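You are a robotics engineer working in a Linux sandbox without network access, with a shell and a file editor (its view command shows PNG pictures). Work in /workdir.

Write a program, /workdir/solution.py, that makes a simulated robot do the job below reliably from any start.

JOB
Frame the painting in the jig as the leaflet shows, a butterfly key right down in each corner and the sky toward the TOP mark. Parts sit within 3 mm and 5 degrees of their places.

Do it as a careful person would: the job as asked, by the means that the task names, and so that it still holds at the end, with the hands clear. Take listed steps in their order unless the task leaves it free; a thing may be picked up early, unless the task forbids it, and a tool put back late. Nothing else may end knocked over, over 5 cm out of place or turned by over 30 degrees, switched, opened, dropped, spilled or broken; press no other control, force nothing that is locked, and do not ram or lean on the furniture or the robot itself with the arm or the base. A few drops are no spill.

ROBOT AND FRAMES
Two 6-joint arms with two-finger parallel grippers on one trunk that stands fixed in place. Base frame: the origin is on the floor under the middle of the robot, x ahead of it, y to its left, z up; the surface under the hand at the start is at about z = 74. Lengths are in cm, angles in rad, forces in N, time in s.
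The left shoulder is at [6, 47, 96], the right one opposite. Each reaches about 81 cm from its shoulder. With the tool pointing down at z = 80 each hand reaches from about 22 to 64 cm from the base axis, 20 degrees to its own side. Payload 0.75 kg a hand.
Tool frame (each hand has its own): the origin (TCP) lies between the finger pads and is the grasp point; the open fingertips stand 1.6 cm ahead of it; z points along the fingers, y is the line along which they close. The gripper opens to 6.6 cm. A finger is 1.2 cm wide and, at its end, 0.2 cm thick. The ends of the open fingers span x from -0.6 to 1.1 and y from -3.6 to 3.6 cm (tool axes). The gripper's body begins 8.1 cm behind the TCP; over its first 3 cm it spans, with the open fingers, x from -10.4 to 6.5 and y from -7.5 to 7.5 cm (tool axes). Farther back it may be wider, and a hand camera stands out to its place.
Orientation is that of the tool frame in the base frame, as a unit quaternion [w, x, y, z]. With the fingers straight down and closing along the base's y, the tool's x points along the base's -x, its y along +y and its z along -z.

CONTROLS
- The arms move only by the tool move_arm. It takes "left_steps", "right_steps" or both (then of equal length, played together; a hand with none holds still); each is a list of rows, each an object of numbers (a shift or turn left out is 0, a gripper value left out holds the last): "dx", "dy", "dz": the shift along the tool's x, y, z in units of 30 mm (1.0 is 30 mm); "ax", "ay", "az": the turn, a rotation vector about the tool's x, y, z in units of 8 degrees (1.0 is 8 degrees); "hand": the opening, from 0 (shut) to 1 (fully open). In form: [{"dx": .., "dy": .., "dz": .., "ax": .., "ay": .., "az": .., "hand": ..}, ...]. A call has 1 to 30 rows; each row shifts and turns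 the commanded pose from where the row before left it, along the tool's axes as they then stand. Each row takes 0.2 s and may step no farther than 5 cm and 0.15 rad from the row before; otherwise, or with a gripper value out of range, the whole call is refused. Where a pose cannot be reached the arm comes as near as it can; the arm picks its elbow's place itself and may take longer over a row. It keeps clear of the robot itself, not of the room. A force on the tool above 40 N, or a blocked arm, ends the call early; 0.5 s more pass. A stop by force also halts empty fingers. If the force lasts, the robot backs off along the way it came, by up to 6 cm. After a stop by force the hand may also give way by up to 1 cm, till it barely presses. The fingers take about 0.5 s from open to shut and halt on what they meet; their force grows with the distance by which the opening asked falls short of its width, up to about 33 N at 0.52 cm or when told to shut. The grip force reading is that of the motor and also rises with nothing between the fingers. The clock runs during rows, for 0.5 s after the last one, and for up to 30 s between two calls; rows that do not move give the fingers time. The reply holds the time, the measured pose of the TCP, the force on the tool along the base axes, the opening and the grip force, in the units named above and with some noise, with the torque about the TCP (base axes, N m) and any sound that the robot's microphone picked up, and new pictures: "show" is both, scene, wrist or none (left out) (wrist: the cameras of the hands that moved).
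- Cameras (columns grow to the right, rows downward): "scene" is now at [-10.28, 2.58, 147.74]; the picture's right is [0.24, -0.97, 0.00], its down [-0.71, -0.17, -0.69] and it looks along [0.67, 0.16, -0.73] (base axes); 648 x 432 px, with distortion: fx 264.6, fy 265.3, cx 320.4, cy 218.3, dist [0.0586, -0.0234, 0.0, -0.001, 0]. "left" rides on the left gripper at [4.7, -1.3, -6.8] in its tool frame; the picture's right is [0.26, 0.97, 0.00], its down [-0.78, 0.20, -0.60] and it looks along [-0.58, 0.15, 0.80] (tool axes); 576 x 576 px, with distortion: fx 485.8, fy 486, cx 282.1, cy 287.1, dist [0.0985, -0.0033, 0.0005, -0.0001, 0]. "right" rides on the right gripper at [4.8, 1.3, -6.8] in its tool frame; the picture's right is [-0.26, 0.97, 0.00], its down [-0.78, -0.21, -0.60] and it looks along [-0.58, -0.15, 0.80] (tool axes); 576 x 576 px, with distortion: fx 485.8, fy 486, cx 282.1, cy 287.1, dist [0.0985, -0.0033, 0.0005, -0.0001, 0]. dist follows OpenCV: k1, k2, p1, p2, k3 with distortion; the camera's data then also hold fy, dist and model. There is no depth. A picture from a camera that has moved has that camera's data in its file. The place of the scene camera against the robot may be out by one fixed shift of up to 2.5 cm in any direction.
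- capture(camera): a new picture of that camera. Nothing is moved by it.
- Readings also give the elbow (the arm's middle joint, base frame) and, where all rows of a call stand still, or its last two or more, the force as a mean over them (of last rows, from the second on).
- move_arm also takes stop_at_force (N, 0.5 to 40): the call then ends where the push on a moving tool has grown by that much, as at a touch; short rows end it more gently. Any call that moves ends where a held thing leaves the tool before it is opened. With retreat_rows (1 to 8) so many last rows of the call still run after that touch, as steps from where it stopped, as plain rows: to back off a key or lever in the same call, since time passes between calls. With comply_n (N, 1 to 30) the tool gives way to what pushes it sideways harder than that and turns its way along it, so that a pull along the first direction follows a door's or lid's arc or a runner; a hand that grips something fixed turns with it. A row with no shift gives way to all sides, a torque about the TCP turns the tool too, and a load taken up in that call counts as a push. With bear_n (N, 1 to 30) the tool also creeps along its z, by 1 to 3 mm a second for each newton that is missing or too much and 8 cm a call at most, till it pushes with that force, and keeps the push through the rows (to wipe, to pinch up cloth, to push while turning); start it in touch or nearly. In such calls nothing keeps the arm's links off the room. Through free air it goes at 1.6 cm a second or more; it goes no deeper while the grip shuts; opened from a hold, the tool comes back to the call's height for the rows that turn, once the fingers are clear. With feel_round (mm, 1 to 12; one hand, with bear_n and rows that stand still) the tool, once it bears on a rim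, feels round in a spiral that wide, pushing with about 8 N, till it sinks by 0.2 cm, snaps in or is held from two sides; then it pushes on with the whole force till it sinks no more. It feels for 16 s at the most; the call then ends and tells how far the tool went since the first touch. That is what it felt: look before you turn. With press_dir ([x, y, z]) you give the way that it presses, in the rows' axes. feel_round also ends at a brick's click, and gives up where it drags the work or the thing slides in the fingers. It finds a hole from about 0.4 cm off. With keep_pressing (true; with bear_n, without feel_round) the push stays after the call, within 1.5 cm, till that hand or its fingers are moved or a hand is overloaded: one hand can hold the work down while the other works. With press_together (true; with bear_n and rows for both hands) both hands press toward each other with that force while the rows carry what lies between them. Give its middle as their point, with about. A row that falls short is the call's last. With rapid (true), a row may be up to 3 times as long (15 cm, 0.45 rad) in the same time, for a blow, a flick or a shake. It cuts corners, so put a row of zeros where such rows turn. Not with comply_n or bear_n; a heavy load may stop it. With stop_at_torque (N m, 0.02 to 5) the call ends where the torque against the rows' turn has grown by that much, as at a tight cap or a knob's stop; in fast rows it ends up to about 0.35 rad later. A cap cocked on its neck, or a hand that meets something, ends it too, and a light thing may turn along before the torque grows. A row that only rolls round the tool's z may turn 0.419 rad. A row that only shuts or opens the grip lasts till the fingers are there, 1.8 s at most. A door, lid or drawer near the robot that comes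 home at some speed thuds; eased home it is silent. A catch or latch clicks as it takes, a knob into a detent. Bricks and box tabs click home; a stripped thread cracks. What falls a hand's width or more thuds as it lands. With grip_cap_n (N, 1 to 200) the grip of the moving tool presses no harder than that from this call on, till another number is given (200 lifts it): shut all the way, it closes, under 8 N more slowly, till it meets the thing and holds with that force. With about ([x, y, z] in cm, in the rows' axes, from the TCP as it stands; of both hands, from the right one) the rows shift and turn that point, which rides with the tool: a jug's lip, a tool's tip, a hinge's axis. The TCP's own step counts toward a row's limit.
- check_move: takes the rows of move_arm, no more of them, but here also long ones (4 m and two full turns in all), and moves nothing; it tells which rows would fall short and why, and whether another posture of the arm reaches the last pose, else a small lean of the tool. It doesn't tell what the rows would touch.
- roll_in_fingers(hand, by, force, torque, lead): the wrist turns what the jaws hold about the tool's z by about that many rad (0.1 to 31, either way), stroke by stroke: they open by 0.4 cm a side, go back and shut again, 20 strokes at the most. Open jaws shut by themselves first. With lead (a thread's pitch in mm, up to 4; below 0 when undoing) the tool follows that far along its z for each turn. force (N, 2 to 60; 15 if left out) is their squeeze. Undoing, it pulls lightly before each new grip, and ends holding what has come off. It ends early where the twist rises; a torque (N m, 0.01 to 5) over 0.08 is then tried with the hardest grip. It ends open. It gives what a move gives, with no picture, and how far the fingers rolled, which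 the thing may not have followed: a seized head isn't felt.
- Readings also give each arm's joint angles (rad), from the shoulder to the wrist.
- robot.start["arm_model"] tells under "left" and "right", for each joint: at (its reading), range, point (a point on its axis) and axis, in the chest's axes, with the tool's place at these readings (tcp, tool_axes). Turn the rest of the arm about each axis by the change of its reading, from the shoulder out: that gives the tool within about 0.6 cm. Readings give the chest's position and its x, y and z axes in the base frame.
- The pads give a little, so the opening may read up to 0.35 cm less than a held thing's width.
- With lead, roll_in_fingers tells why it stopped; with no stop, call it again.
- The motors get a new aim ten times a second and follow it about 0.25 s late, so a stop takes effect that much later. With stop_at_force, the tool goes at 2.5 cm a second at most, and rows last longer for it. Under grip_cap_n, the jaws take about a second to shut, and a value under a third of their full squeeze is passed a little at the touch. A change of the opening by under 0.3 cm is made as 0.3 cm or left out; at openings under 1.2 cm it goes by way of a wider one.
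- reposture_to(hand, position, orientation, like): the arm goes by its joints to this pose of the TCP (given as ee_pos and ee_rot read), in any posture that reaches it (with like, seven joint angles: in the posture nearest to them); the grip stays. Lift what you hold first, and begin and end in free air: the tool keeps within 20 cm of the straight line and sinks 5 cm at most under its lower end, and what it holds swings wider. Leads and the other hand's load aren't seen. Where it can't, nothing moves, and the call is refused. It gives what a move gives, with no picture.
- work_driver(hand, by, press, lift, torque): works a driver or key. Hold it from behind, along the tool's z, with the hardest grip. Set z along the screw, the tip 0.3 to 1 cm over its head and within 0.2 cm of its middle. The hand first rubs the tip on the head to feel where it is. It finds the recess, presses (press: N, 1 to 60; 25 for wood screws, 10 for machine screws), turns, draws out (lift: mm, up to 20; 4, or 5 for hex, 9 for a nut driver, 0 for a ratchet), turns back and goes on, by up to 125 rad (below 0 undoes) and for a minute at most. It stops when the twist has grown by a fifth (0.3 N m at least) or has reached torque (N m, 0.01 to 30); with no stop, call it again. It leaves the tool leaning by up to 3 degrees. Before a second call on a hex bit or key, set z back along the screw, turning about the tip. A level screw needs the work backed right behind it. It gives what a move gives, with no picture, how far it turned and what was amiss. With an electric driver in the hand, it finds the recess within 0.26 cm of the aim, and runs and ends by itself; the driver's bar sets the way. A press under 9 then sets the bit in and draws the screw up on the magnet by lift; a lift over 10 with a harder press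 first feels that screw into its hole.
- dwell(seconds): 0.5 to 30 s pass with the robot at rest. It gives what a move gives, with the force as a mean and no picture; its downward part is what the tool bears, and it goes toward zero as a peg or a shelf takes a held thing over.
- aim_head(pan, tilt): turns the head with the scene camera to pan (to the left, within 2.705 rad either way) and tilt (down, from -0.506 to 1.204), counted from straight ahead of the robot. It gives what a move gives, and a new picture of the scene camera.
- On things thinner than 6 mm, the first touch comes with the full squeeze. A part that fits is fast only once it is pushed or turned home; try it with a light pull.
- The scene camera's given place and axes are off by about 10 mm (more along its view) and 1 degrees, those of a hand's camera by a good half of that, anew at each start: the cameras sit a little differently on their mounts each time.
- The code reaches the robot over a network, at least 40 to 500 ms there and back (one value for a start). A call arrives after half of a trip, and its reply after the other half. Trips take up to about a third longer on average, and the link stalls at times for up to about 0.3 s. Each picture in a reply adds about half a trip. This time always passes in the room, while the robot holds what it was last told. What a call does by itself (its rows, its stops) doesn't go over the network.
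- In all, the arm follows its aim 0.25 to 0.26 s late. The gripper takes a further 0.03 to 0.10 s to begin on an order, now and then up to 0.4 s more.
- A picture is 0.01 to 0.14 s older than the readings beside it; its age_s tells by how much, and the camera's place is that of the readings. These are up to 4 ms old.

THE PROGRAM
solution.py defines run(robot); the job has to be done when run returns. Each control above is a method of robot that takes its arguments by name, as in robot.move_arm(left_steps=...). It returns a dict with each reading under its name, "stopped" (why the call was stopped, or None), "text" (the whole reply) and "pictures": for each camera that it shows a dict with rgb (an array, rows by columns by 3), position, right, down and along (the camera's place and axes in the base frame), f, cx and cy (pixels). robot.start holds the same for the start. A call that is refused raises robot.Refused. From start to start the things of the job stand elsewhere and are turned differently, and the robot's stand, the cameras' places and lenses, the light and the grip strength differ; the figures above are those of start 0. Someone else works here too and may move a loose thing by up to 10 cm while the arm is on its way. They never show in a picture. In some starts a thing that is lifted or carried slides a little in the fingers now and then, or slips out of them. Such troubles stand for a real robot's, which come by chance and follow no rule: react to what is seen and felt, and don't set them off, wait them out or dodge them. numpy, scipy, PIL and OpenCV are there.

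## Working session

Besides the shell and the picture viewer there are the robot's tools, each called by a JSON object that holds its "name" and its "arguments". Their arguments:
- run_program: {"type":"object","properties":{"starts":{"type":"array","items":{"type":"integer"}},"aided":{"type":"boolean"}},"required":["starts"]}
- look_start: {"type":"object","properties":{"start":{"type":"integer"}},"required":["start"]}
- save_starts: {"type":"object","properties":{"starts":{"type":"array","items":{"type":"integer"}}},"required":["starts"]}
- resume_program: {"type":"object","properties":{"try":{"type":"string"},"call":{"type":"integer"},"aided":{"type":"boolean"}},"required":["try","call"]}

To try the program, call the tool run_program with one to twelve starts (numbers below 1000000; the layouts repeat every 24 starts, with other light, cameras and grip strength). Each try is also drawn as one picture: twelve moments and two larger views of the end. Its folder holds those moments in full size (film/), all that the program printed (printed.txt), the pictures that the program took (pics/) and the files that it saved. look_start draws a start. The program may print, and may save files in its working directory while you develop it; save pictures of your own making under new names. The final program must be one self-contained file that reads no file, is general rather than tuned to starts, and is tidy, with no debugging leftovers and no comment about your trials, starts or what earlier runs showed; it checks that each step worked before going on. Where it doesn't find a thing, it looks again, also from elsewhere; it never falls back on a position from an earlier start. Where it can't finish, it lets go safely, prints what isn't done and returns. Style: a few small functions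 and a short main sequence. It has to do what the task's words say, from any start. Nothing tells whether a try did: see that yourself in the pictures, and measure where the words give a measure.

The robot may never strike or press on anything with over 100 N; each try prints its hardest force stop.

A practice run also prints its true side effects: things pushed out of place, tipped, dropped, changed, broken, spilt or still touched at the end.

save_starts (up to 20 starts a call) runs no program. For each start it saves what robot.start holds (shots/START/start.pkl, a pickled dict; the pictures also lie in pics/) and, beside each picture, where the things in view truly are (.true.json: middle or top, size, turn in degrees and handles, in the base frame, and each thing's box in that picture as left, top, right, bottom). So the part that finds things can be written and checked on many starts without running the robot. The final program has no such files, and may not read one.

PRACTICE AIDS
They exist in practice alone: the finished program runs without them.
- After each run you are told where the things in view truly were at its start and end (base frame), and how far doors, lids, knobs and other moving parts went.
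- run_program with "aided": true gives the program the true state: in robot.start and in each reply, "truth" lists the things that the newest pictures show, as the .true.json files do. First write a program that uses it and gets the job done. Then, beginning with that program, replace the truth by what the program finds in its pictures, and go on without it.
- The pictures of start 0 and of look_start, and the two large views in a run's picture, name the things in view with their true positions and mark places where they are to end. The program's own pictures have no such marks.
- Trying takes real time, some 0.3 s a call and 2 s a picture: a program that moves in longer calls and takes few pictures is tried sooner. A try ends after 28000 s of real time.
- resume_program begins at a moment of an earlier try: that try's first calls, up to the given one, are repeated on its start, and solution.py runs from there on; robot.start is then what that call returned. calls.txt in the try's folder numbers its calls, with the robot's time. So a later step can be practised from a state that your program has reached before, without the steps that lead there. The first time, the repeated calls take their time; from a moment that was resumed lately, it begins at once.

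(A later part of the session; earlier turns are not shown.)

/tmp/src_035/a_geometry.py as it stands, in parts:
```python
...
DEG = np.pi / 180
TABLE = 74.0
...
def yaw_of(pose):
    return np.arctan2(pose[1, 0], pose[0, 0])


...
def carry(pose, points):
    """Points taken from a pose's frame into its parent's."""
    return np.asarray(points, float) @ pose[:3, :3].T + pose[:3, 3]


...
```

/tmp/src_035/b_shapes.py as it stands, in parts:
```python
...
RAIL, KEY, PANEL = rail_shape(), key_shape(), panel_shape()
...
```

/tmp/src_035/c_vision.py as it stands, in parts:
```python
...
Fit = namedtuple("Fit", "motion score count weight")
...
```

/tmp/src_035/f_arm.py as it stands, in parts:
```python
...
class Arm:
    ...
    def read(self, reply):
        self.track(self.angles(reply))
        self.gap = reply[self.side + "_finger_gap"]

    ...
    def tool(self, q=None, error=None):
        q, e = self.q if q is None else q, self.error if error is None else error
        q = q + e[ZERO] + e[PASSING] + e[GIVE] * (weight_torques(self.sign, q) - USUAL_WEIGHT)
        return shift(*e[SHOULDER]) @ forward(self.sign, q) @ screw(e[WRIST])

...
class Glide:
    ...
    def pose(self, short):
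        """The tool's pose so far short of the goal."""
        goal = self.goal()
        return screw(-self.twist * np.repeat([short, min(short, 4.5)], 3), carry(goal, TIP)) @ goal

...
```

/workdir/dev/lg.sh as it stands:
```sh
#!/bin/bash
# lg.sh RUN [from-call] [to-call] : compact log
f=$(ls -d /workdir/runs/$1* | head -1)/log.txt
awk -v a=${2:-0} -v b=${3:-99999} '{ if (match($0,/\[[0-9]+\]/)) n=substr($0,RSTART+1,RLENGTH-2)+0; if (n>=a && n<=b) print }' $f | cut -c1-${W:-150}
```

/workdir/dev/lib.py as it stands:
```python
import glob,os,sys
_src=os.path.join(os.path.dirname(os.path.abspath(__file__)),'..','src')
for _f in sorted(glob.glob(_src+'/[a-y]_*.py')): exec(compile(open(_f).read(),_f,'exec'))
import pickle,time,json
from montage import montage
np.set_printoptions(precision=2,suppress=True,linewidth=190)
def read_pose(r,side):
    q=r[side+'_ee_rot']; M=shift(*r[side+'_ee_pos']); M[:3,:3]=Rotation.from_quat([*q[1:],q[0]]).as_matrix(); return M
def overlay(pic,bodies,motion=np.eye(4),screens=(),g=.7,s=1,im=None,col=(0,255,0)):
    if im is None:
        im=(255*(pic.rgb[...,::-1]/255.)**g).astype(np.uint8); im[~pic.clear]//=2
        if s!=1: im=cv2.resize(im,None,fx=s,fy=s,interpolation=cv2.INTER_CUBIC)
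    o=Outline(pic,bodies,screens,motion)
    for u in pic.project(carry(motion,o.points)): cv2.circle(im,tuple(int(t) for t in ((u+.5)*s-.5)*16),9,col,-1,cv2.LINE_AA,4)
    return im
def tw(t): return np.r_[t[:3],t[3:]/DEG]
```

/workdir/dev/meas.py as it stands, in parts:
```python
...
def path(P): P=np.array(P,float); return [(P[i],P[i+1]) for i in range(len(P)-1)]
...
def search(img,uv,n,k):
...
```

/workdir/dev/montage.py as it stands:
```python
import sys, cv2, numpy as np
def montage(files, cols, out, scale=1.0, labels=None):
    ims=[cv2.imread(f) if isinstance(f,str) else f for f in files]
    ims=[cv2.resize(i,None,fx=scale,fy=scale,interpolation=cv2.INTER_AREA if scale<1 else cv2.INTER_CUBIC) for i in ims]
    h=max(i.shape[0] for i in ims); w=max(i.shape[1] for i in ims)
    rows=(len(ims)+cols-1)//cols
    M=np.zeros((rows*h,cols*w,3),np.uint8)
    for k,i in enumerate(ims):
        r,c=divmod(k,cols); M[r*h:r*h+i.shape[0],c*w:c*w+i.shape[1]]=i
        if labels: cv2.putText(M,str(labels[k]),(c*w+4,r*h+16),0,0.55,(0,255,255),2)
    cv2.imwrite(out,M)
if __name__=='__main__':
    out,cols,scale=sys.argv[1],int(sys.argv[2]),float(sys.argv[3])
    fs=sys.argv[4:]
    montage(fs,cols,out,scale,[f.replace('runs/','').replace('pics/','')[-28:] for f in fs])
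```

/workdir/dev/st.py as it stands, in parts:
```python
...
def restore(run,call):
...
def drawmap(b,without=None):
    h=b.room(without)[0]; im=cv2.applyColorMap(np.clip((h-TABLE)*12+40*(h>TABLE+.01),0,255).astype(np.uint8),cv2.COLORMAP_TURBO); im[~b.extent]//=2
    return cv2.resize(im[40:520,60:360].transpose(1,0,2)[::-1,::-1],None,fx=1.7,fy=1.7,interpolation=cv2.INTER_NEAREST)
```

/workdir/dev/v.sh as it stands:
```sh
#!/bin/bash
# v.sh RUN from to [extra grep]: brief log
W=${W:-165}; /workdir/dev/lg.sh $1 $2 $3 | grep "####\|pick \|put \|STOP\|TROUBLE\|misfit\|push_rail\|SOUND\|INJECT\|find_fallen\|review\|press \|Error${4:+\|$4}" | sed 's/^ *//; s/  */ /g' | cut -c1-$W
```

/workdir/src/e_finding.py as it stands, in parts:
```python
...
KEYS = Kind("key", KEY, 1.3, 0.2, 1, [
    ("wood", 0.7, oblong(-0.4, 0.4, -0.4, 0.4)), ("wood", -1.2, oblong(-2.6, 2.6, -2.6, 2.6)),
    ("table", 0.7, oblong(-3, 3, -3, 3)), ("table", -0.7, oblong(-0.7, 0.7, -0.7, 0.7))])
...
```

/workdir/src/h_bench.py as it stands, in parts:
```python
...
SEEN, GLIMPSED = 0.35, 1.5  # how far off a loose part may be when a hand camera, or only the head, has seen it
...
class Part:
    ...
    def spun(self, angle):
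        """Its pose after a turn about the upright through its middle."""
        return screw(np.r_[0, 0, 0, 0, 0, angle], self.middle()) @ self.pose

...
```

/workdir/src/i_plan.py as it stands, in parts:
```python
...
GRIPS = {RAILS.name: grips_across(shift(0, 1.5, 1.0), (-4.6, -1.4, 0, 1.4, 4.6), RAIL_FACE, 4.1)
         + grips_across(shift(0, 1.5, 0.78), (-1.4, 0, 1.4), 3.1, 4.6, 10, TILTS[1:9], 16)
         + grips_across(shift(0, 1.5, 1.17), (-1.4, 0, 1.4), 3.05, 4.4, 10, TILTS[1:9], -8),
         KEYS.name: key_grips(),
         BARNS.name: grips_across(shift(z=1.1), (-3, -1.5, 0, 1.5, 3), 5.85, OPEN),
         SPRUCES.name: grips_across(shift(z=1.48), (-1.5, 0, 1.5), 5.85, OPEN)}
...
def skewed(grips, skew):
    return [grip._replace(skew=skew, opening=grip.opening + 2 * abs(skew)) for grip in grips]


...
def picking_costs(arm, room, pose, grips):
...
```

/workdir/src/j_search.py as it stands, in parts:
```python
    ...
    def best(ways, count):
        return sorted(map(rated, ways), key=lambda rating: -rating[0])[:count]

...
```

```bash
cd /workdir; dev/lg.sh 036_start138 308 356 | grep -v "align [JR]" | sed 's/^ *//; s/  */ /g' | cut -c1-150
```

```text
[308] =route l q[ 0.76 0.97 0.84 -0.31 0.91 -2.55] miss [-1. -9. 16. -3. -8. 1.]
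[310] =to l 1.8 off [ 0.03 -0.04 -0.04] [ 0.2 -0.2 0.3] F[ 1. -1. 2.]
[312] =to l 0.5 off [ 0.12 -0.06 -0. ] [-0.2 0.1 -0.3] F[ 1. -0. 2.]
[312] on l 0.5 off [ 0.12 -0.06 -0. ] [-0.2 0.1 -0.3] F[ 1. -0. 2.]
[313] =on l 0.0 off [-0. -0.06 -0.19] [ 0.1 0.1 -0.3] F[ 1. -1. 2.]
[313] bear 18 [57.57 7.79 77.41]
[315] =bear 77.27 [57.61 7.78 77.31]
[317] =fingers_to 6.60 -> 6.60
[318] =align K pic318 s0.60 n152 d[ 0.03 -0.08 0. ] r[0. 0. 0.3]
[318] =align K pic318 s0.62 n155 d[ 0.03 -0.08 0.05] r[-0.4 0.4 0.4]
[318] =misfit [0.02 0. ] off (-0.01 -0.01 0.00 y0.4 t0.0) []
[318] #### fill bottom right key t=714 real=960
[318] pick right key (41.00 -35.79 74.00 y39.9 t0.0) tilt -10 x 0.0 w 2.2 h 0.8
[320] =route l q[-0.15 -0.52 2.19 0. 1.47 -0.15] miss [-10. -9. 3. -0. -2. -20.]
[321] =route r q[0.17 0.34 1.95 0.18 0.96 0.91] miss [ 0. -3. -1. -4. 8. -0.]
[322] =align K pic322 s0.64 n147 d[-0.07 -0.07 0.1 ] r[ 0. 0. -0.3]
[322] =check_part True (40.92 -35.87 74.00 y39.6 t0.0)
[324] =to r 3.2 off [0.02 0.14 0.01] [-0. -0. 0.2] F[-4. 0. 1.]
[325] =align K pic325 s0.62 n182 d[ 0. -0.03 0.11] r[ 0.1 -0.1 0.3]
[325] =check_part True (40.90 -35.90 74.00 y39.9 t0.0)
[326] =to r 1.3 off [-0.07 0.04 -0.13] [0. 0. 0.1] F[-4. 1. 2.]
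[327] learn_height 0.15
[327] =learn_height 0.03 F[-10.7, -4.2, 28.2]
[330] =to r 1.3 off [ 0.04 0.01 -0.03] [ 0.1 -0. -0.2] F[-4. -1. 1.]
[331] =align K pic331 s0.61 n199 d[-0.04 -0. 0.09] r[ 0.1 -0.1 0. ]
[331] =check_part True (40.84 -35.91 74.00 y39.9 t0.0)
[331] on r 1.3 off [ 0.06 0. -0.07] [ 0. 0. -0.1] F[-4. -1. 1.]
[332] =on r 0.0 off [0.06 0.09 0.1 ] [ 0. -0.5 -0.2] F[-3. 1. 1.]
[333] =fingers_to 0.00 -> 2.07
[334] =fingers_to 2.67 -> 2.69
[335] =fingers_to 0.00 -> 2.07
[336] put bottom right key (42.15 -6.97 75.80 y134.4 t0.0)
[337] =align K pic337 s0.65 n192 d[ 0.25 -0.05 -0.13] r[ 0.8 -0.4 -0.7]
[337] =align K pic337 s0.70 n194 d[ 0.27 -0.08 -0.22] r[ 1.1 -0.1 -0.5]
[338] =route r q[ 0.81 0.92 0.88 -0.04 1.56 0.01] miss [-8. -4. 11. 0. -6. -7.]
[339] =align K pic339 s0.66 n190 d[-0.01 -0.01 0. ] r[-0.4 0.2 -0.1]
[341] =to r 2.0 off [-0.39 0.26 -0.26] [0.1 0.1 0.3] F[3. 2. 1.]
[342] =align K pic342 s0.67 n192 d[-0.02 -0.02 0.01] r[-0.6 0.5 -0.1]
[343] =to r 0.8 off [ 0.2 -0.1 0.06] [-0.1 -0. -0.1] F[1. 2. 0.]
[345] =to r 0.8 off [-0.09 -0.02 -0.16] [-0. 0.1 0. ] F[-0. -1. -1.]
[346] =align K pic346 s0.71 n189 d[-0.02 -0.02 0.02] r[-0.6 0.6 -0.3]
[348] =to r 0.8 off [0.05 0.08 0.19] [-0. 0.1 -0. ] F[2. 0. 2.]
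[349] =align K pic349 s0.73 n181 d[-0.1 -0.02 0.15] r[-0.1 0.9 0.1]
[349] =line_up (42.08 -7.08 77.38 y135.1 t0.3) truth []
[349] on r 0.8 off [-0.05 0.04 0.21] [0.5 0.3 0.1] F[2. 0. 2.]
[350] =on r 0.0 off [-0.01 -0.03 0.41] [0.6 0.4 0.2] F[-6. -5. 6.]
[351] =align K pic351 s0.69 n176 d[-0.03 -0.02 0.02] r[-0.6 0.8 -0.5]
[351] let_go (42.14 -7.08 76.54 y134.5 t0.3)
[352] =fingers_to 3.17 -> 3.17
[353] press 18 [42.12 -7.15 77.6 ]
[354] =route r q[ 0.78 0.88 0.93 0.03 1.51 -0.04] miss [ -8. -10. 3. 4. -3. -5.]
```

```bash
cd /workdir; cat src/c_vision.py | sed -n 95,221p
```

```text
            back = inv(body.pose)
            keep[keep] = ~body.shape.hides(carry(back, picture.pose[:3, 3]), carry(back, points[keep]))
        self.points = carry(inv(motion), points[keep])
        self.normals = (run / length[:, None])[keep] @ np.array([[0, -1], [1, 0]])
        self.bins = np.round(np.arctan2(self.normals[:, 1], self.normals[:, 0]) * BINS / np.pi).astype(int) % BINS

    def linearise(self, motion, modes):
        """Pixels after the motion, and how each mode (a twist) moves them."""
        points = carry(motion, self.points)
        pixels = self.picture.project(points)
        moved = points[:, None] + 1e-3 * (modes[:, :3] + np.cross(modes[:, 3:], points[:, None]))
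        return pixels, (self.picture.project(moved) - pixels[:, None]) * 1e3

    def edges(self, pixels, window):
        """Offset along each normal to the best edge within the window, and its strength."""
        steps = np.arange(-window - 1, window + 1.01, 0.5)
        side = self.normals @ np.array([[0, 1], [-1, 0]])
        grid = pixels[:, None] + steps[:, None] * self.normals[:, None]
        profile = sum(cv2.remap(self.picture.tone, (grid + k * side[:, None]).astype(np.float32), None,
                                cv2.INTER_LINEAR) for k in (-2, -1, 0, 1, 2)) / 5
        slope = norm(profile[:, 2:] - profile[:, :-2], axis=2)
        before, here, after = slope[:, :-2], slope[:, 1:-1], slope[:, 2:]
        steps = steps[2:-2]
        peak = (here >= before) & (here >= after) & self.picture.shows(grid[:, 2:-2], 1)
        strength = peak * here ** 2 / (here ** 2 + 25)
        best = np.arange(len(pixels)), (strength * here ** 0.3 * np.exp(-(steps / window) ** 2)).argmax(1)
        bend = np.minimum(before[best] - 2 * here[best] + after[best], -1e-6)
        return steps[best[1]] + np.clip(0.25 * (before[best] - after[best]) / bend, -0.3, 0.3), strength[best]


def coarse_guesses(outlines, modes, centre, spread):
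    """The few most promising mixes of the modes round `centre`, by a search from coarse to fine."""
    parts = []
    motion = screw_of(centre, modes, outlines)
    for outline in outlines:
        few = slice(None, None, 1 + len(outline.points) * len(outlines) // 260)
        pixels, moves = outline.linearise(motion, modes)
        parts.append((outline.picture, pixels[few], moves[few], outline.normals[few], outline.bins[few]))
    across = np.concatenate([np.einsum("nkd,nd->nk", p[2], p[3]) for p in parts])
    firmness = across.T @ across / len(across)

    def scatter(shape, pixels):
        """Random mixes that move the edges by about so many pixels, and no more than the modes allow."""
        root = np.linalg.cholesky(inv(np.eye(len(modes)) + firmness / pixels ** 2))
        return RANDOM.normal(size=(*shape, len(modes))) @ root.T

    def merit(mixes, scale):
        total = 0
        for picture, pixels, moves, _, bins in parts:
            total = total + picture.edge_sum(pixels + np.tensordot(mixes - centre, moves, (1, 1)), bins, scale)
        return total / len(across) - 0.003 * (mixes ** 2).sum(1)

    reach = min(np.sqrt(np.trace(firmness)), 2 * spread)
    scales = [s for s in (8, 4, 2) if s < reach / 2.5] + [1]
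    mixes = centre + 1.2 * scatter([int(np.clip(200 * reach, 400, 5000))], spread)
    mixes[0] = centre
    mixes = mixes[np.argsort(-merit(mixes, scales[0]))[:32]]
    for scale in np.repeat(scales, 3):
        tries = mixes[:, None] + scatter((len(mixes), 24), 0.6 * scale) * 0.8
        tries[:, 0] = mixes
        merits = merit(tries.reshape(-1, len(modes)), scale).reshape(len(mixes), -1)
        mixes = tries[np.arange(len(mixes)), merits.argmax(1)]
        mixes = mixes[np.argsort(-merits.max(1))[:max(8, int(len(mixes) * 0.9))]]
    distinct = [mixes[0]]
    for mix in mixes:
        if min(np.std(across @ (mix - other)) for other in distinct) > 1.2:
            distinct.append(mix)
    return distinct[:3]


def polish(outlines, modes, mix, windows):
    """Robust least squares on the distances to the nearest edges."""
    for window in windows:
        motion = screw_of(mix, modes, outlines)
        slopes, offsets, strengths = [], [], []
        for outline in outlines:
            pixels, moves = outline.linearise(motion, np.eye(6))
            offset, strength = outline.edges(pixels, window)
            slopes.append(np.einsum("nkd,nd->nk", moves, outline.normals))
            offsets.append(offset)
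            strengths.append(strength)
        slopes, offsets, strengths = map(np.concatenate, (slopes, offsets, strengths))
        across, step = slopes @ modes.T, np.zeros(len(mix))
        for _ in range(4):
            miss = offsets - across @ step
            weights = strengths / (1 + (miss / (0.3 * window)) ** 2) ** 2
            step = np.linalg.solve(across.T @ (across * weights[:, None]) + np.eye(len(mix)),
                                   across.T @ (weights * offsets) - mix)
        mix = mix + step
    score = np.mean(strengths * np.exp(-(miss / 1.0) ** 2))
    return mix, score, slopes.T @ (slopes * weights[:, None])


def screw_of(mix, modes, outlines):
    twist = mix @ modes
    centre = np.concatenate([o.points for o in outlines]).mean(0)
    return screw(np.r_[twist[:3] + np.cross(twist[3:], centre), twist[3:]], centre)


def align(jobs, modes):
    """The rigid motion that lays bodies onto their edges in pictures.

    jobs: (picture, bodies to match, bodies that may hide them) for each picture.
    modes: twists of one standard deviation each, along which the motion is sought.
    """
    def outlines_after(motion):
        found = [Outline(*job, motion) for job in jobs]
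        return [o for o in found if len(o.points) >= 8]

    best, best_merit = Fit(np.eye(4), 0.0, 0, np.zeros((6, 6))), -np.inf
    best_mix = np.zeros(len(modes))
    for spread in (1000, 10, 3):
        outlines = outlines_after(best.motion)
        if not outlines:
            break
        guesses = coarse_guesses(outlines, modes, best_mix, spread)
        guesses.append(polish(outlines, modes, guesses[0], (14, 12, 9, 6, 4) if spread > 3 else (5, 4))[0])
        for mix in guesses:
            seen = outlines_after(screw_of(mix, modes, outlines))
            if seen:
                mix, score, weight = polish(seen, modes, mix, (3, 3, 2, 2, 1.5))
                if score - 0.003 * mix @ mix > best_merit:
                    best_merit, best_mix = score - 0.003 * mix @ mix, mix
                    best = Fit(screw_of(mix, modes, seen), score, sum(len(o.points) for o in seen), weight)
    return best
```

```bash
cd /workdir/dev; cat > t_depth.py <<'E'
import sys; sys.path.insert(0,'/workdir/dev')
from lib import *
import zlib,re,os
rows=[]
for run in sorted(sum((glob.glob('/workdir/runs/%s_*'%a) for a in sys.argv[1:]),[])):
    if not os.path.exists(run+'/fits.pkz'): continue
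    F,_=pickle.loads(zlib.decompress(open(run+'/fits.pkz','rb').read()))
    L=open(run+'/log.txt').read().split('\n'); last=None
    for i,l in enumerate(L):
        if re.search(r'\] pick \w+ key',l): last=l
        put=re.search(r'\[(\d+)\] put (\w+ \w+) key',l)
        if not put or not last: continue
        pics=[]; j=i+1
        while j<len(L) and '####' not in L[j] and '] on ' not in L[j]:
            a=re.search(r'=align K pic(\d+)',L[j])
            if a and int(a[1]) not in pics: pics.append(int(a[1]))
            j+=1
        out=[]; first=None
        for pic in pics:
            K=[f for f in F if f[0]==pic and f[3][0][0]=='K']
            cam=K[0][1]; best=None
            for k in K:
                f=Fit(*k[6])
                if best is None or f.score>best.score+0.05: best=f
            rel=inv(cam)@best.motion@K[0][3][0][1]
            if first is None: first=inv(cam)@K[0][3][0][1]
            a,b=carry(first,KEY.middle),carry(rel,KEY.middle); u=a/norm(a)
            out.append(((b-a)@u,norm(b-a-((b-a)@u)*u),best.score))
        if not out: continue
        g=re.search(r'pick (\w+) key.*tilt (\S+) x \S+ w (\S+)(?: h )?(\S*)',last)
        nx=re.search(r'off \[\s*\S+\s+\S+\s+([-\d.]+)',L[j+1]) if j+1<len(L) else None
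        rows.append((float(g[3]),int(g[2]),'%s %4s w%s t%3s along %s across %.2f s%.2f push %s'%(os.path.basename(run)[9:],put[1],g[3],g[2],' '.join('%5.2f'%o[0] for o in out[:2]+out[-1:]),out[-1][1],out[-1][2],nx and nx[1])))
for r in sorted(rows): print(r[2])
E
python3 t_depth.py 036 | cut -c1-130
```

```text
143  328 w1.1 t-40 along  0.00 -0.07  0.14 across 0.41 s0.49 push 0.49
158  427 w1.1 t-35 along  0.03  0.03  0.05 across 0.06 s0.61 push 0.03
142  521 w1.1 t-10 along  0.11  0.11 -0.06 across 0.10 s0.69 push -0.04
142  195 w1.1 t 10 along -0.04 -0.08 -0.10 across 0.10 s0.66 push -0.21
138  215 w1.1 t 20 along -0.04 -0.05 -0.07 across 0.12 s0.75 push 0.13
139  224 w1.1 t 20 along  0.07  0.06  0.04 across 0.18 s0.74 push 0.05
140  187 w1.1 t 20 along  0.07  0.08  0.08 across 0.19 s0.69 push -0.01
140  269 w1.1 t 20 along -0.25 -0.23 -0.29 across 0.37 s0.72 push 0.15
140  413 w1.1 t 20 along  0.01  0.03  0.01 across 0.01 s0.71 push 0.79
141  236 w1.1 t 20 along  0.20  0.20  0.21 across 0.27 s0.68 push -0.34
141  433 w1.1 t 20 along  0.10  0.08  0.06 across 0.07 s0.67 push 0.03
145  202 w1.1 t 20 along  0.04  0.03 -0.01 across 0.13 s0.72 push -0.09
145  398 w1.1 t 20 along  0.07  0.03  0.01 across 0.03 s0.75 push 0.14
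146  225 w1.1 t 20 along  0.03  0.03  0.02 across 0.03 s0.73 push 0.13
146  304 w1.1 t 20 along -0.12 -0.11 -0.12 across 0.12 s0.68 push -0.14
146  458 w1.1 t 20 along  0.04  0.03 -0.00 across 0.25 s0.69 push -0.04
158  211 w1.1 t 20 along  0.07  0.07  0.02 across 0.10 s0.71 push -0.07
138  288 w1.1 t 28 along  0.09  0.09  0.08 across 0.14 s0.69 push -0.02
139  302 w1.1 t 28 along -0.01  0.06  0.02 across 0.29 s0.66 push 0.08
141  317 w1.1 t 28 along  0.10  0.74  0.72 across 0.45 s0.63 push -0.34
143  245 w1.1 t 28 along  0.05  0.02 -0.01 across 0.12 s0.62 push 0.14
144  614 w1.1 t 28 along  0.15  0.14  0.13 across 0.24 s0.70 push 0.67
144  665 w1.1 t 28 along  0.02  0.00  0.01 across 0.11 s0.70 push 0.06
145  276 w1.1 t 28 along  0.33  0.34  0.32 across 0.18 s0.63 push -0.02
158  300 w1.1 t 28 along -0.03 -0.03 -0.05 across 0.04 s0.67 push -0.17
144  239 w1.1 t 35 along  0.36  0.36  0.34 across 0.28 s0.76 push 0.4
144  330 w1.1 t 35 along  0.43  0.43  0.40 across 0.32 s0.75 push 0.54
144  441 w1.1 t 35 along  0.15  0.16  0.13 across 0.29 s0.64 push 0.32
138  336 w2.2 t-10 along  0.28  0.27  0.10 across 0.25 s0.73 push 0.41
138  412 w2.2 t-10 along  0.09  0.04  0.07 across 0.12 s0.75 push -0.2
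140  338 w2.2 t-10 along  0.09  0.04  0.02 across 0.08 s0.76 push -0.19
141  384 w2.2 t-10 along  0.14  0.01 -0.05 across 0.09 s0.77 push 0.35
142  306 w2.2 t-10 along -0.02 -0.03 -0.02 across 0.07 s0.77 push 0.54
145  320 w2.2 t-10 along  0.14  0.07  0.10 across 0.08 s0.75 push -0.2
158  346 w2.2 t-10 along  0.06  0.04 -0.01 across 0.06 s0.74 push 0.26
139  438 w2.2 t  0 along -0.01 -0.02 -0.03 across 0.02 s0.72 push 0.07
142  422 w2.2 t  0 along  0.11  0.05  0.05 across 0.07 s0.76 push -0.08
146  354 w2.2 t  0 along  0.05  0.03  0.03 across 0.06 s0.78 push -0.22
139  367 w2.2 t 20 along -0.01 -0.01 -0.03 across 0.06 s0.75 push -0.16
144  516 w2.2 t 28 along -0.01 -0.01 -0.03 across 0.12 s0.72 push 0.1
142  244 w2.2 t 35 along  0.07  0.05  0.04 across 0.06 s0.70 push 0.65
```

```bash
cd /workdir; grep -l feel_round -r . --include=*.py --include=*.txt --include=*.md 2>/dev/null | head; ls dev; python3 dev/t_ins.py 032 033 035 036 | cut -c1-150
```

```text
./dev/x_keytest.py
./runs/025_start12/solution.py
./runs/027_start24/solution.py
./runs/022_start12/solution.py
./runs/027_start30/solution.py
./runs/026_start0/solution.py
./runs/027_start26/solution.py
./runs/030_start41/solution.py
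./runs/026_start1/solution.py
./runs/024_start12/solution.py
base.py
build.py
cam.py
crop.py
ed.py
fing.py
fing2.py
heel.pkl
jig.pkl
jigs.pkl
kin.py
lg.sh
lib.py
m.png
m1.png
m2.png
meas.py
montage.py
rail.pkl
show.py
src_v1
src_v2
st.py
t_116.py
t_134.py
t_b.py
t_bare.py
t_cls.py
t_col.py
t_depth.py
t_fail.py
t_fall.py
t_fall2.py
t_far.py
t_feas.py
t_feas2.py
t_feas3.py
t_fine.py
t_fine2.py
t_fine3.py
t_fine4.py
t_fine5.py
t_fine6.py
t_fine7.py
t_gap.py
t_grip.py
t_grip2.py
t_halves.py
t_heel.py
t_heel2.py
t_ident.py
t_ident2.py
t_ins.py
t_jig.py
t_keys.py
t_keyscore.py
t_keyshape.py
t_kin.py
t_ks2.py
t_leaf.py
t_leaf2.py
t_map.py
t_mount.py
t_n0.py
t_obst.py
t_one.py
t_plan.py
t_scores.py
t_sd.py
t_short.py
t_slips.py
t_spot.py
t_spot2.py
t_step.py
t_tip.py
t_tmp.py
t_top.py
t_why.py
tru.py
v.sh
views.pkl
x_debug.py
x_drop.py
x_fine.py
x_griptest.py
x_ident.py
x_keytest.py
x_short.py
x_survey.py
(1.0, -30) 0 / 1 scores good 0.00..0.00
      start83 375 r bottom left  0.59  ! the right hand cannot re
(1.0, -10) 1 / 1 scores good 0.70..0.70
(1.0, 20) 8 / 10 scores good 0.65..0.70
      start73 245 r top right  0.67  ! the key slipped out
      start78 444 r bottom left  0.68 p(0.7) ! the key slipped out
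(1.0, 28) 11 / 12 scores good 0.63..0.71
      start73 387 l top left  0.67  ! the key slipped out
(1.1, -40) 1 / 3 scores good 0.57..0.57
      start119 285 l top left 1.0 0.62  ! the left hand cannot rea
      start143 328 l top left 1.0 0.52 p(0.49) ! the key slipped out
(1.1, -35) 2 / 3 scores good 0.60..0.61
      start111 332 r bottom left 1.0 0.62 p(0.6) ! the key slipped out
(1.1, -30) 0 / 1 scores good 0.00..0.00
      start135 370 r bottom left 1.0 0.59 p(0.76)lp(0.03)P
(1.1, -10) 5 / 5 scores good 0.63..0.70
(1.1, 10) 5 / 5 scores good 0.63..0.69
(1.1, 20) 30 / 39 scores good 0.59..0.76
      start107 422 r bottom left 0.9 0.68 p(0.41)lP
      start108 167 r top right 0.9 0.73 p(0.61)lP
      start109 391 r bottom left 0.9 0.71 p(0.48)lP
      start111 172 r top right 0.9 0.66 p(0.54)lP
      start114 418 r bottom left 0.9 0.72 p(0.38)lP
      start97 255 r top right 0.9 0.70 p(0.6)lP
      start97 497 r bottom left 0.9 0.66 p(0.69)l ! the right hand cannot re
      start117 191 r top right 0.9 0.72 p(0.17)P !lost
      start140 413 r bottom left 0.9 0.70 p(0.79)lP
(1.1, 28) 17 / 21 scores good 0.57..0.70
      start97 343 l top left 1.0 0.63  ! the left hand cannot rea
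      start117 344 l top left 1.0 0.62 p(0.51)l ! the left hand cannot rea
      start119 488 r bottom left 1.0 0.69 p(0.7)lp(0.61)l ! the right hand cannot re
      start144 614 r bottom left 1.0 0.69 p(0.67)l ! the right hand cannot re
(1.1, 35) 5 / 7 scores good 0.62..0.70
      start144 239 r top right 1.0 0.75 p(0.4) ! the right hand cannot re
      start144 330 r top right 1.0 0.72 p(0.54)lp(0.64) ! the key slipped out
(2.2, -24) 1 / 1 scores good 0.72..0.72
(2.2, -18) 1 / 1 scores good 0.65..0.65
(2.2, -10) 27 / 31 scores good 0.67..0.82
      start82 310 r bottom right  0.74 p(0.5)lp(0.23)P
      start117 479 r bottom right 0.8 0.70 p(0.12)P !lost
      start138 336 r bottom right 0.8 0.69 p(0.41)P !lost
      start142 306 r bottom right 0.8 0.38 p(0.54)lp(0.53)lp(0.5)l ! the key does not go in
(2.2, 0) 6 / 6 scores good 0.61..0.76
(2.2, 10) 2 / 2 scores good 0.56..0.62
(2.2, 20) 3 / 4 scores good 0.73..0.76
      start119 379 r bottom right 0.9 0.68 p(0.6)lp(-0.31)P
(2.2, 28) 2 / 2 scores good 0.71..0.72
(2.2, 35) 1 / 4 scores good 0.65..0.65
      start118 296 r top left 1.0 0.62 p(0.62) ! the key slipped out
      start118 398 r top left 1.0 0.64 p(0.64) ! the key slipped out
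      start142 244 r top left 1.0 0.69 p(0.65) ! the key slipped out
```

```bash
cd /workdir; for r in "191 216" "479 500"; do dev/lg.sh 035_start117 $r | grep -v "align [JR]" | sed 's/^ *//; s/  */ /g' | cut -c1-130 | grep -v "=route\|=to " | head -22; echo; done
```

```text
[191] put top right key (57.61 -8.79 75.80 y44.8 t0.0)
[192] =align K pic192 s0.72 n173 d[-0.32 0.12 -0.04] r[-0.7 2.6 -1.1]
[194] =align K pic194 s0.65 n172 d[ 0. 0.32 -0.06] r[ 1.8 1. -1. ]
[194] =align K pic194 s0.65 n172 d[ 0.01 0.34 -0.08] r[ 2.1 1.4 -0.9]
[196] =align K pic196 s0.72 n173 d[-0.01 0.32 -0.05] r[ 1.9 1.4 -0.9]
[200] =align K pic200 s0.77 n171 d[-0. 0.32 -0.06] r[ 1.9 1.3 -0.9]
[200] =line_up (57.54 -8.72 77.29 y45.1 t0.3) truth []
[200] on r 0.8 off [-0.06 0.04 0.12] [-0.1 0. 0.1] F[0. 0. 1.]
[201] =on r 0.0 off [-0.1 0.01 0.17] [-0.2 0. 0. ] F[-7. -5. 5.]
[201] let_go (57.51 -8.75 76.52 y44.9 t0.2)
[202] =fingers_to 2.07 -> 2.05
[203] press 18 [57.61 -8.76 77.6 ]
[207] on r 0.5 off [ 0.04 -0.01 -0.01] [-0.1 -0. -0. ] F[1. 0. 1.]
[208] =on r 0.0 off [0.1 0.13 0.21] [ 0.1 -0.4 0.2] F[ 0. -1. 4.]
[208] bear 18 [57.71 -8.63 77.81]
[210] =bear 76.85 [56.92 -7.96 77.02]
[212] =fingers_to 6.60 -> 6.59
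[213] =align K pic213 s0.31 n149 d[-0.09 0.08 0. ] r[0. 0. 0.5]
[213] =align K pic213 s0.32 n150 d[-0.06 0.07 0. ] r[-0.6 -0.9 0.7]
[216] =align K pic216 s0.38 n118 d[-0.12 0.05 0. ] r[0. 0. 0.9]
[216] =align K pic216 s0.40 n120 d[-0.07 0.06 0.01] r[-0.1 -1.5 0.7]

[479] put bottom right key (42.36 -8.74 75.80 y-45.1 t0.0)
[480] =align K pic480 s0.70 n189 d[ 0.08 -0.03 -0.11] r[-0.7 -0.6 0.5]
[482] =align K pic482 s0.68 n189 d[-0.08 -0.04 -0.08] r[-0. 0.7 0.3]
[484] =align K pic484 s0.70 n189 d[-0.08 -0.04 -0.09] r[-0. 0.8 0.4]
[486] =align K pic486 s0.77 n186 d[-0.1 -0.04 -0.07] r[-0.2 0.7 0.5]
[486] =line_up (42.28 -8.80 77.18 y-45.0 t0.3) truth []
[486] on r 0.8 off [-0.06 -0.04 0.01] [-0. 0.1 0.2] F[0. 1. 2.]
[487] =on r 0.0 off [ 0.03 -0.05 0.12] [ 0. -0.1 0.4] F[-0. 0. 6.]
[487] let_go (42.37 -8.80 76.47 y-44.8 t0.1)
[488] =fingers_to 3.21 -> 3.21
[489] press 18 [42.34 -8.76 77.6 ]
[493] on r 0.5 off [0.08 0. 0.23] [ 0.2 0.2 -0.1] F[1. 0. 1.]
[494] =on r 0.0 off [-0.1 -0.21 -0.11] [-0.1 0.5 0.1] F[-2. -2. 5.]
[494] bear 18 [42.23 -8.96 77.49]
[496] =bear 76.83 [42.07 -9.17 76.88]
[498] =fingers_to 6.60 -> 6.59
[499] =align K pic499 s0.38 n141 d[0.06 0.08 0. ] r[ 0. 0. -0.3]
[499] =align K pic499 s0.39 n149 d[0.08 0.02 0.02] r[-1.7 -0.6 -0.9]
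```

```bash
cd /workdir; dev/v.sh 036_start138 430 900 | head -30; ls runs/036_start138/state* | tr '\n' ' '; cat dev/t_116.py; grep -c . runs/*_start{18,42,66,90,114}/log.txt 2>/dev/null
```

```text
[438] =misfit [0.08 0. ] off (0.00 -0.04 0.00 y-2.0 t0.0) []
[438] #### fill bottom left key t=972 real=1320
[438] pick right key (67.05 -8.89 74.00 y86.7 t0.0) tilt -40 x 0.0 w 2.2 h 0.8 skew 24
[458] TROUBLE the grip on the key failed
[458] #### fill bottom left key t=1024 real=1379
[459] pick right key (66.90 -8.87 74.00 y87.2 t0.0) tilt -45 x -0.0 w 2.2 h 0.9 skew 24
[461] TROUBLE the key is not where it was
[461] #### fill bottom left key t=1036 real=1413
[503] #### fill bottom left key t=1215 real=1723
[543] #### fill bottom left key t=1375 real=1915
[585] #### end t=1543 real=2098
runs/036_start138/state_138.pkz runs/036_start138/state_189.pkz runs/036_start138/state_241.pkz runs/036_start138/state_27.pkz runs/036_start138/state_318.pkz runs/036_start138/state_368.pkz runs/036_start138/state_438.pkz runs/036_start138/state_458.pkz runs/036_start138/state_461.pkz runs/036_start138/state_503.pkz runs/036_start138/state_543.pkz runs/036_start138/state_71.pkz runs/036_start138/state_95.pkz from tru import *
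b=restore('035_start116',416)
b.loose+=[Part(KEYS,planar(65.4,-15.5,TABLE,-135*DEG),SEEN),Part(KEYS,planar(65.4,-20.7,TABLE,-15*DEG),SEEN)]
k=[p for p in b.loose if p.kind is KEYS]
def rep():
  for kk in (k[:1],k[1:]):
    t=time.time(); leg=plan(b,kk,b.unfilled()[0]); print('%.1f s'%(time.time()-t),leg and (leg[1].side,leg[2].skew/DEG,leg[2].width,-np.arcsin(leg[2].tool[2,0])/DEG,leg[3].name))
rep()
pic=picture('/workdir/runs/035_start116/pics/365_scene.png'); pic.pose=b.head_fix@pic.pose
survey(b,pic); rep()
cv2.imwrite('m.png',drawmap(b))
runs/033_start114/log.txt:1533
```

```bash
cd /workdir; dev/v.sh 033_start114 0 900 | grep "pick .* key\|TROUBLE\|end"; cd dev; cat > t_138.py <<'E'
from tru import *
b=restore('036_start138',438)
k=[p for p in b.loose if p.kind is KEYS and p.doubt<=SEEN][0]
print(k.pose[:3,3],yaw_of(k.pose)/DEG)
room=b.room(without=k)
for skew in (0,12,-12,24,-24,35,-35,45):
  for arm in b.arms:
    g=skewed(GRIPS['key'],skew*DEG); c=picking_costs(arm,room,k.spun(skew*DEG),g)+[x.cost for x in g]
    print(skew,arm.side,[(x.width,round(-np.arcsin(x.tool[2,0])/DEG),round(y,1)) for x,y in zip(g,c) if np.isfinite(y)])
empty=[np.full_like(room[0],TABLE)]*3
for skew in (0,12,-12,24,-24,35,-35,45):
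  for arm in b.arms:
    g=skewed(GRIPS['key'],skew*DEG); c=picking_costs(arm,empty,k.spun(skew*DEG),g)+[x.cost for x in g]
    print('empty',skew,arm.side,[(x.width,round(-np.arcsin(x.tool[2,0])/DEG),round(y,1)) for x,y in zip(g,c) if np.isfinite(y)])
m=drawmap(b); im=cv2.imread(sorted(glob.glob('/workdir/runs/036_start138/pics/*scene.png'))[1])
cv2.imwrite('m.png',np.vstack([m,cv2.resize(im[60:330,120:520],(m.shape[1],550))]))
E
python3 t_138.py | cut -c1-200
```

```text
[39] TROUBLE the rail is not where it was
[189] pick right key (57.69 -36.65 74.00 y-26.2 t0.0) tilt 20 x 0.2 w 1.1 h 0.9
[248] pick right key (45.01 -17.37 74.00 y79.0 t0.0) tilt -10 x -0.0 w 2.2 h 0.6
[280] pick left key (33.02 -1.87 74.00 y-105.1 t0.0) tilt 28 x 0.3 w 1.1 h 1.0
[331] pick right key (39.45 -36.71 74.00 y41.9 t0.0) tilt -10 x 0.0 w 2.2 h 0.8
[372] pick right key (65.09 -8.89 74.00 y88.0 t0.0) tilt -40 x 0.0 w 2.2 h 0.8 skew 24
[401] pick right key (53.17 -17.99 74.00 y-164.9 t0.0) tilt 20 x -0.2 w 1.1 h 0.9
[562] #### end t=1132 real=1293
[67.05 -8.89 74.  ] 86.7015201963767
0 left []
0 right []
12 left []
12 right []
-12 left []
-12 right []
24 left []
24 right []
-24 left []
-24 right []
35 left []
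35 right []
-35 left []
-35 right []
45 left []
45 right [(2.17, -45, np.float64(11.5))]
empty 0 left []
empty 0 right []
empty 12 left []
empty 12 right []
empty -12 left []
empty -12 right []
empty 24 left []
empty 24 right [(2.17, -45, np.float64(4.6))]
empty -24 left []
empty -24 right []
empty 35 left []
empty 35 right []
empty -35 left []
empty -35 right []
empty 45 left []
empty 45 right [(2.17, -45, np.float64(4.9))]
```

View /workdir/dev/m.png

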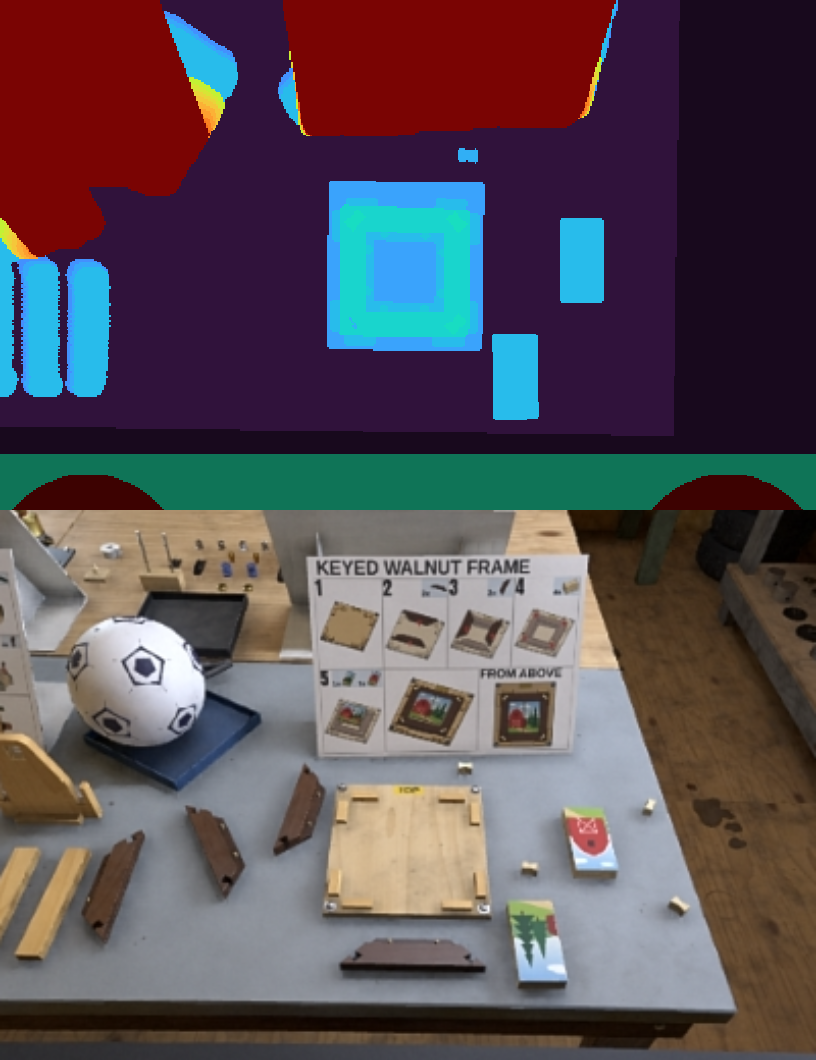

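```bash
cd /workdir; for f in runs/03[1-6]_*/log.txt; do awk -v f=$(basename $(dirname $f)) '/\] pick .* key.*skew/{p=$0; n=0; s=""} p&&/=fingers_to 0.00/{s=s" "$NF} p&&/=align K/&&s!=""{s=s" | "$5" "$7" "$8" "$9" "$10" "$11" "$12" "$13" "$14; sub(/^ */,"",p); print f,p,s; p=""} p&&/TROUBLE/{sub(/^ */,"",p); print f,p,s,"TROUBLE"; p=""}' $f; done | sed 's/  */ /g' | cut -c1-200; dev/lg.sh 036_start138 438 460 | grep -v "align [JR]" | sed 's/^ *//; s/  */ /g' | cut -c1-130 | tail -16
```

```text
033_start114 [372] pick right key (65.09 -8.89 74.00 y88.0 t0.0) tilt -40 x 0.0 w 2.2 h 0.8 skew 24 2.10 2.10 | s0.23 d[-0.03 -0.1 -0.05] r[2.9 0.9 3.1] 
033_start97 [450] pick right key (65.11 -12.45 74.00 y8.9 t0.0) tilt -40 x 0.6 w 1.1 h 0.8 skew 12 1.13 1.15 | s0.59 d[-0.05 -0.17 -0.08] r[ 0.6 -1.7 0.2] 
035_start117 [221] pick right key (57.45 -8.79 76.92 y47.1 t34.8) tilt -70 x 0.0 w 2.2 h 1.3 skew 24 0.00 0.00 TROUBLE
035_start117 [234] pick right key (57.46 -8.77 76.81 y47.5 t36.3) tilt -80 x 0.0 w 2.2 h 1.3 skew 24 TROUBLE
035_start117 [572] pick right key (73.56 -32.81 74.00 y57.8 t0.0) tilt -40 x -0.0 w 2.2 h 0.8 skew 12 2.13 2.11 | s0.67 d[-0. -0.04 -0.14] r[-0.9 0.7 -2.2] 
035_start118 [518] pick right key (46.97 -39.85 74.00 y76.8 t0.0) tilt -35 x 0.0 w 2.2 h 0.8 skew 12 2.07 2.07 | s0.64 d[ 0.5 0.09 -0.16] r[ 0.3 -1. -0.8]
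036_start138 [438] pick right key (67.05 -8.89 74.00 y86.7 t0.0) tilt -40 x 0.0 w 2.2 h 0.8 skew 24 2.37 0.00 TROUBLE
036_start138 [459] pick right key (66.90 -8.87 74.00 y87.2 t0.0) tilt -45 x -0.0 w 2.2 h 0.9 skew 24 TROUBLE
036_start141 [342] pick right key (71.39 -31.94 74.00 y57.2 t0.0) tilt -40 x -0.0 w 2.2 h 0.8 skew 12 2.04 2.00 | s0.22 d[-0.03 0. -0.03] r[-0.4 -0.1 3.2] 
036_start142 [469] pick right key (47.28 -40.00 74.00 y75.9 t0.0) tilt 30 x 0.0 w 1.1 h 0.8 skew 12 1.13 1.15 | s0.63 d[ 0.13 0.12 -0.05] r[-1.4 -0.5 -3.1] 
036_start145 [355] pick right key (63.75 -11.08 74.00 y8.3 t0.0) tilt -40 x 0.6 w 1.1 h 0.8 skew 12 1.12 1.12 | s0.58 d[ 0.02 -0.22 -0.06] r[ 0.3 0.3 -1.8]
036_start158 [384] pick right key (73.73 -39.15 74.00 y146.8 t0.0) tilt -40 x 0.0 w 1.1 h 0.8 skew 35 1.13 1.13 | s0.17 d[-0.16 -0.03 -0.06] r[ 0.7 0.4 -0.5] 
[447] =to r 1.6 off [ 0.04 -0.11 -0.05] [-0.1 -0. -0. ] F[-7. -5. 2.]
[448] =align K pic448 s0.58 n188 d[-0.05 0. -0.18] r[0.1 0.3 0.3]
[448] =align K pic448 s0.43 n183 d[-0.03 0.01 -0.08] r[0.1 0.1 0.2]
[448] =check_part True (66.90 -8.87 74.00 y87.2 t0.0)
[450] =to r 1.6 off [0.24 0.02 0.15] [ 0.2 -0.4 0. ] F[-8. -4. 2.]
[452] =to r 1.6 off [ 0.05 -0.1 0.09] [-0. 0. -0.3] F[-7. -4. 2.]
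[452] on r 1.6 off [ 0.05 -0.1 0.09] [-0. 0. -0.3] F[-7. -4. 2.]
[453] =on r 0.0 off [ 0.05 -0.1 0.03] [-0.1 0. 0.2] F[-9. -4. 3.]
[454] =fingers_to 0.00 -> 2.37
[455] =fingers_to 2.97 -> 2.97
[456] =fingers_to 0.00 -> 0.00
[457] =fingers_to 4.21 -> 4.23
[458] TROUBLE the grip on the key failed
[458] #### fill bottom left key t=1024 real=1379
[459] pick right key (66.90 -8.87 74.00 y87.2 t0.0) tilt -45 x -0.0 w 2.2 h 0.9 skew 24
[460] =route r q[ 0.58 0.89 1.17 -0.49 0.38 -2.55] miss [ -5. 2. -18. 34. 10. -36.]
```

```bash
cd /workdir; dev/v.sh 036_start143 328 470 | head -20; ls runs/036_start143/state* | tr '\n' ' '; cat dev/t_feas3.py; cat dev/ed.py
```

```text
[328] put top left key (64.18 6.94 75.80 y-47.0 t0.0)
[387] STOP stopped in row 2 (left hand): the held thing left the tool; the commanded pose is now the measured one [] 0.0 2.07
[388] TROUBLE the key slipped out
[388] #### fill top left key t=890 real=1369
[390] find_fallen key [64.15 6.64 78.24]
[392] =find_fallen ['(64.35 7.12 76.89 y138.0 t44.6) mid [64.01 6.67 77.46]'] | truth []
[392] =misfit [1.02 1.56] off (0.08 -0.35 1.09 y4.9 t44.6) []
[392] pick right key (65.52 -17.95 74.00 y86.3 t0.0) tilt -20 x 0.0 w 2.2 h 0.8
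[414] put table (59.00 -20.00 74.00 y180.0 t0.0)
[427] pick right key (59.10 -19.90 74.00 y-179.8 t0.0) tilt -10 x 0.0 w 2.2 h 0.8
[445] put table (59.00 -24.00 74.00 y150.0 t0.0)
[456] pick right key (59.10 -24.17 74.00 y150.0 t0.0) tilt 0 x 0.0 w 2.2 h 0.8
runs/036_start143/state_1112.pkz runs/036_start143/state_116.pkz runs/036_start143/state_1307.pkz runs/036_start143/state_1483.pkz runs/036_start143/state_160.pkz runs/036_start143/state_1663.pkz runs/036_start143/state_1843.pkz runs/036_start143/state_2023.pkz runs/036_start143/state_221.pkz runs/036_start143/state_279.pkz runs/036_start143/state_28.pkz runs/036_start143/state_390.pkz runs/036_start143/state_570.pkz runs/036_start143/state_748.pkz runs/036_start143/state_90.pkz runs/036_start143/state_930.pkz # every part of every layout: is it accepted as new, and is there a plan for it once all parts are known?
from tru import *
seen=set()
for run in sorted(sum((glob.glob('/workdir/runs/%s_*'%a) for a in sys.argv[1:]),[]),reverse=True):
    run=os.path.basename(run); start=int(run.split('start')[1])
    if start%24 in seen or len(states(run))<5: continue
    b0=restore(run,states(run)[0]); b=restore(run,states(run)[-1])
    P=[]
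    for s in states(run):
        P+=[p for p in restore(run,s).loose if p.doubt<=SEEN and p.on_table()]
    c=copy.copy(b); c.loose=P
    try: fix=frame_fix(c,start)
    except Exception as e:
        # use the jig
        t=[t for t in things(start) if 'jig' in t['name']][0]; fix=shift(*(carry(b.jig.pose,[0.9,0,0])[:2]-t['centre'][:2]))
    seen.add(start%24)
    T=true_parts(start,fix); deep=cv2.erode(b0.obstacles,disc(3.5/CELL))
    print(start%24,run,' '.join('%s(%.0f,%.0f):%.0f/%.0f'%(p.kind.name[0],*p.middle()[:2],lookup(b0.obstacles,p.middle())-TABLE,lookup(deep,p.middle())-TABLE) for p in T if lookup(b0.obstacles,p.middle())>TABLE+.1))
print(sorted(set(range(24))-seen))
import os; os.chdir('/workdir')
def sub(path, old, new, count=1):
    s=open(path).read(); assert old in s, (path, old[:70]); open(path,'w').write(s.replace(old,new,count))
def span(path, a, b, new):
    s=open(path).read(); i=s.index(a); j=s.index(b,i+1) if b else len(s); open(path,'w').write(s[:i]+new+s[j:])
A,B,C,D,E_,F,G,H,I,J,K,Z=['src/'+f for f in sorted(os.listdir('src')) if f.endswith('.py')][:12]
X='dev/x_debug.py'
```

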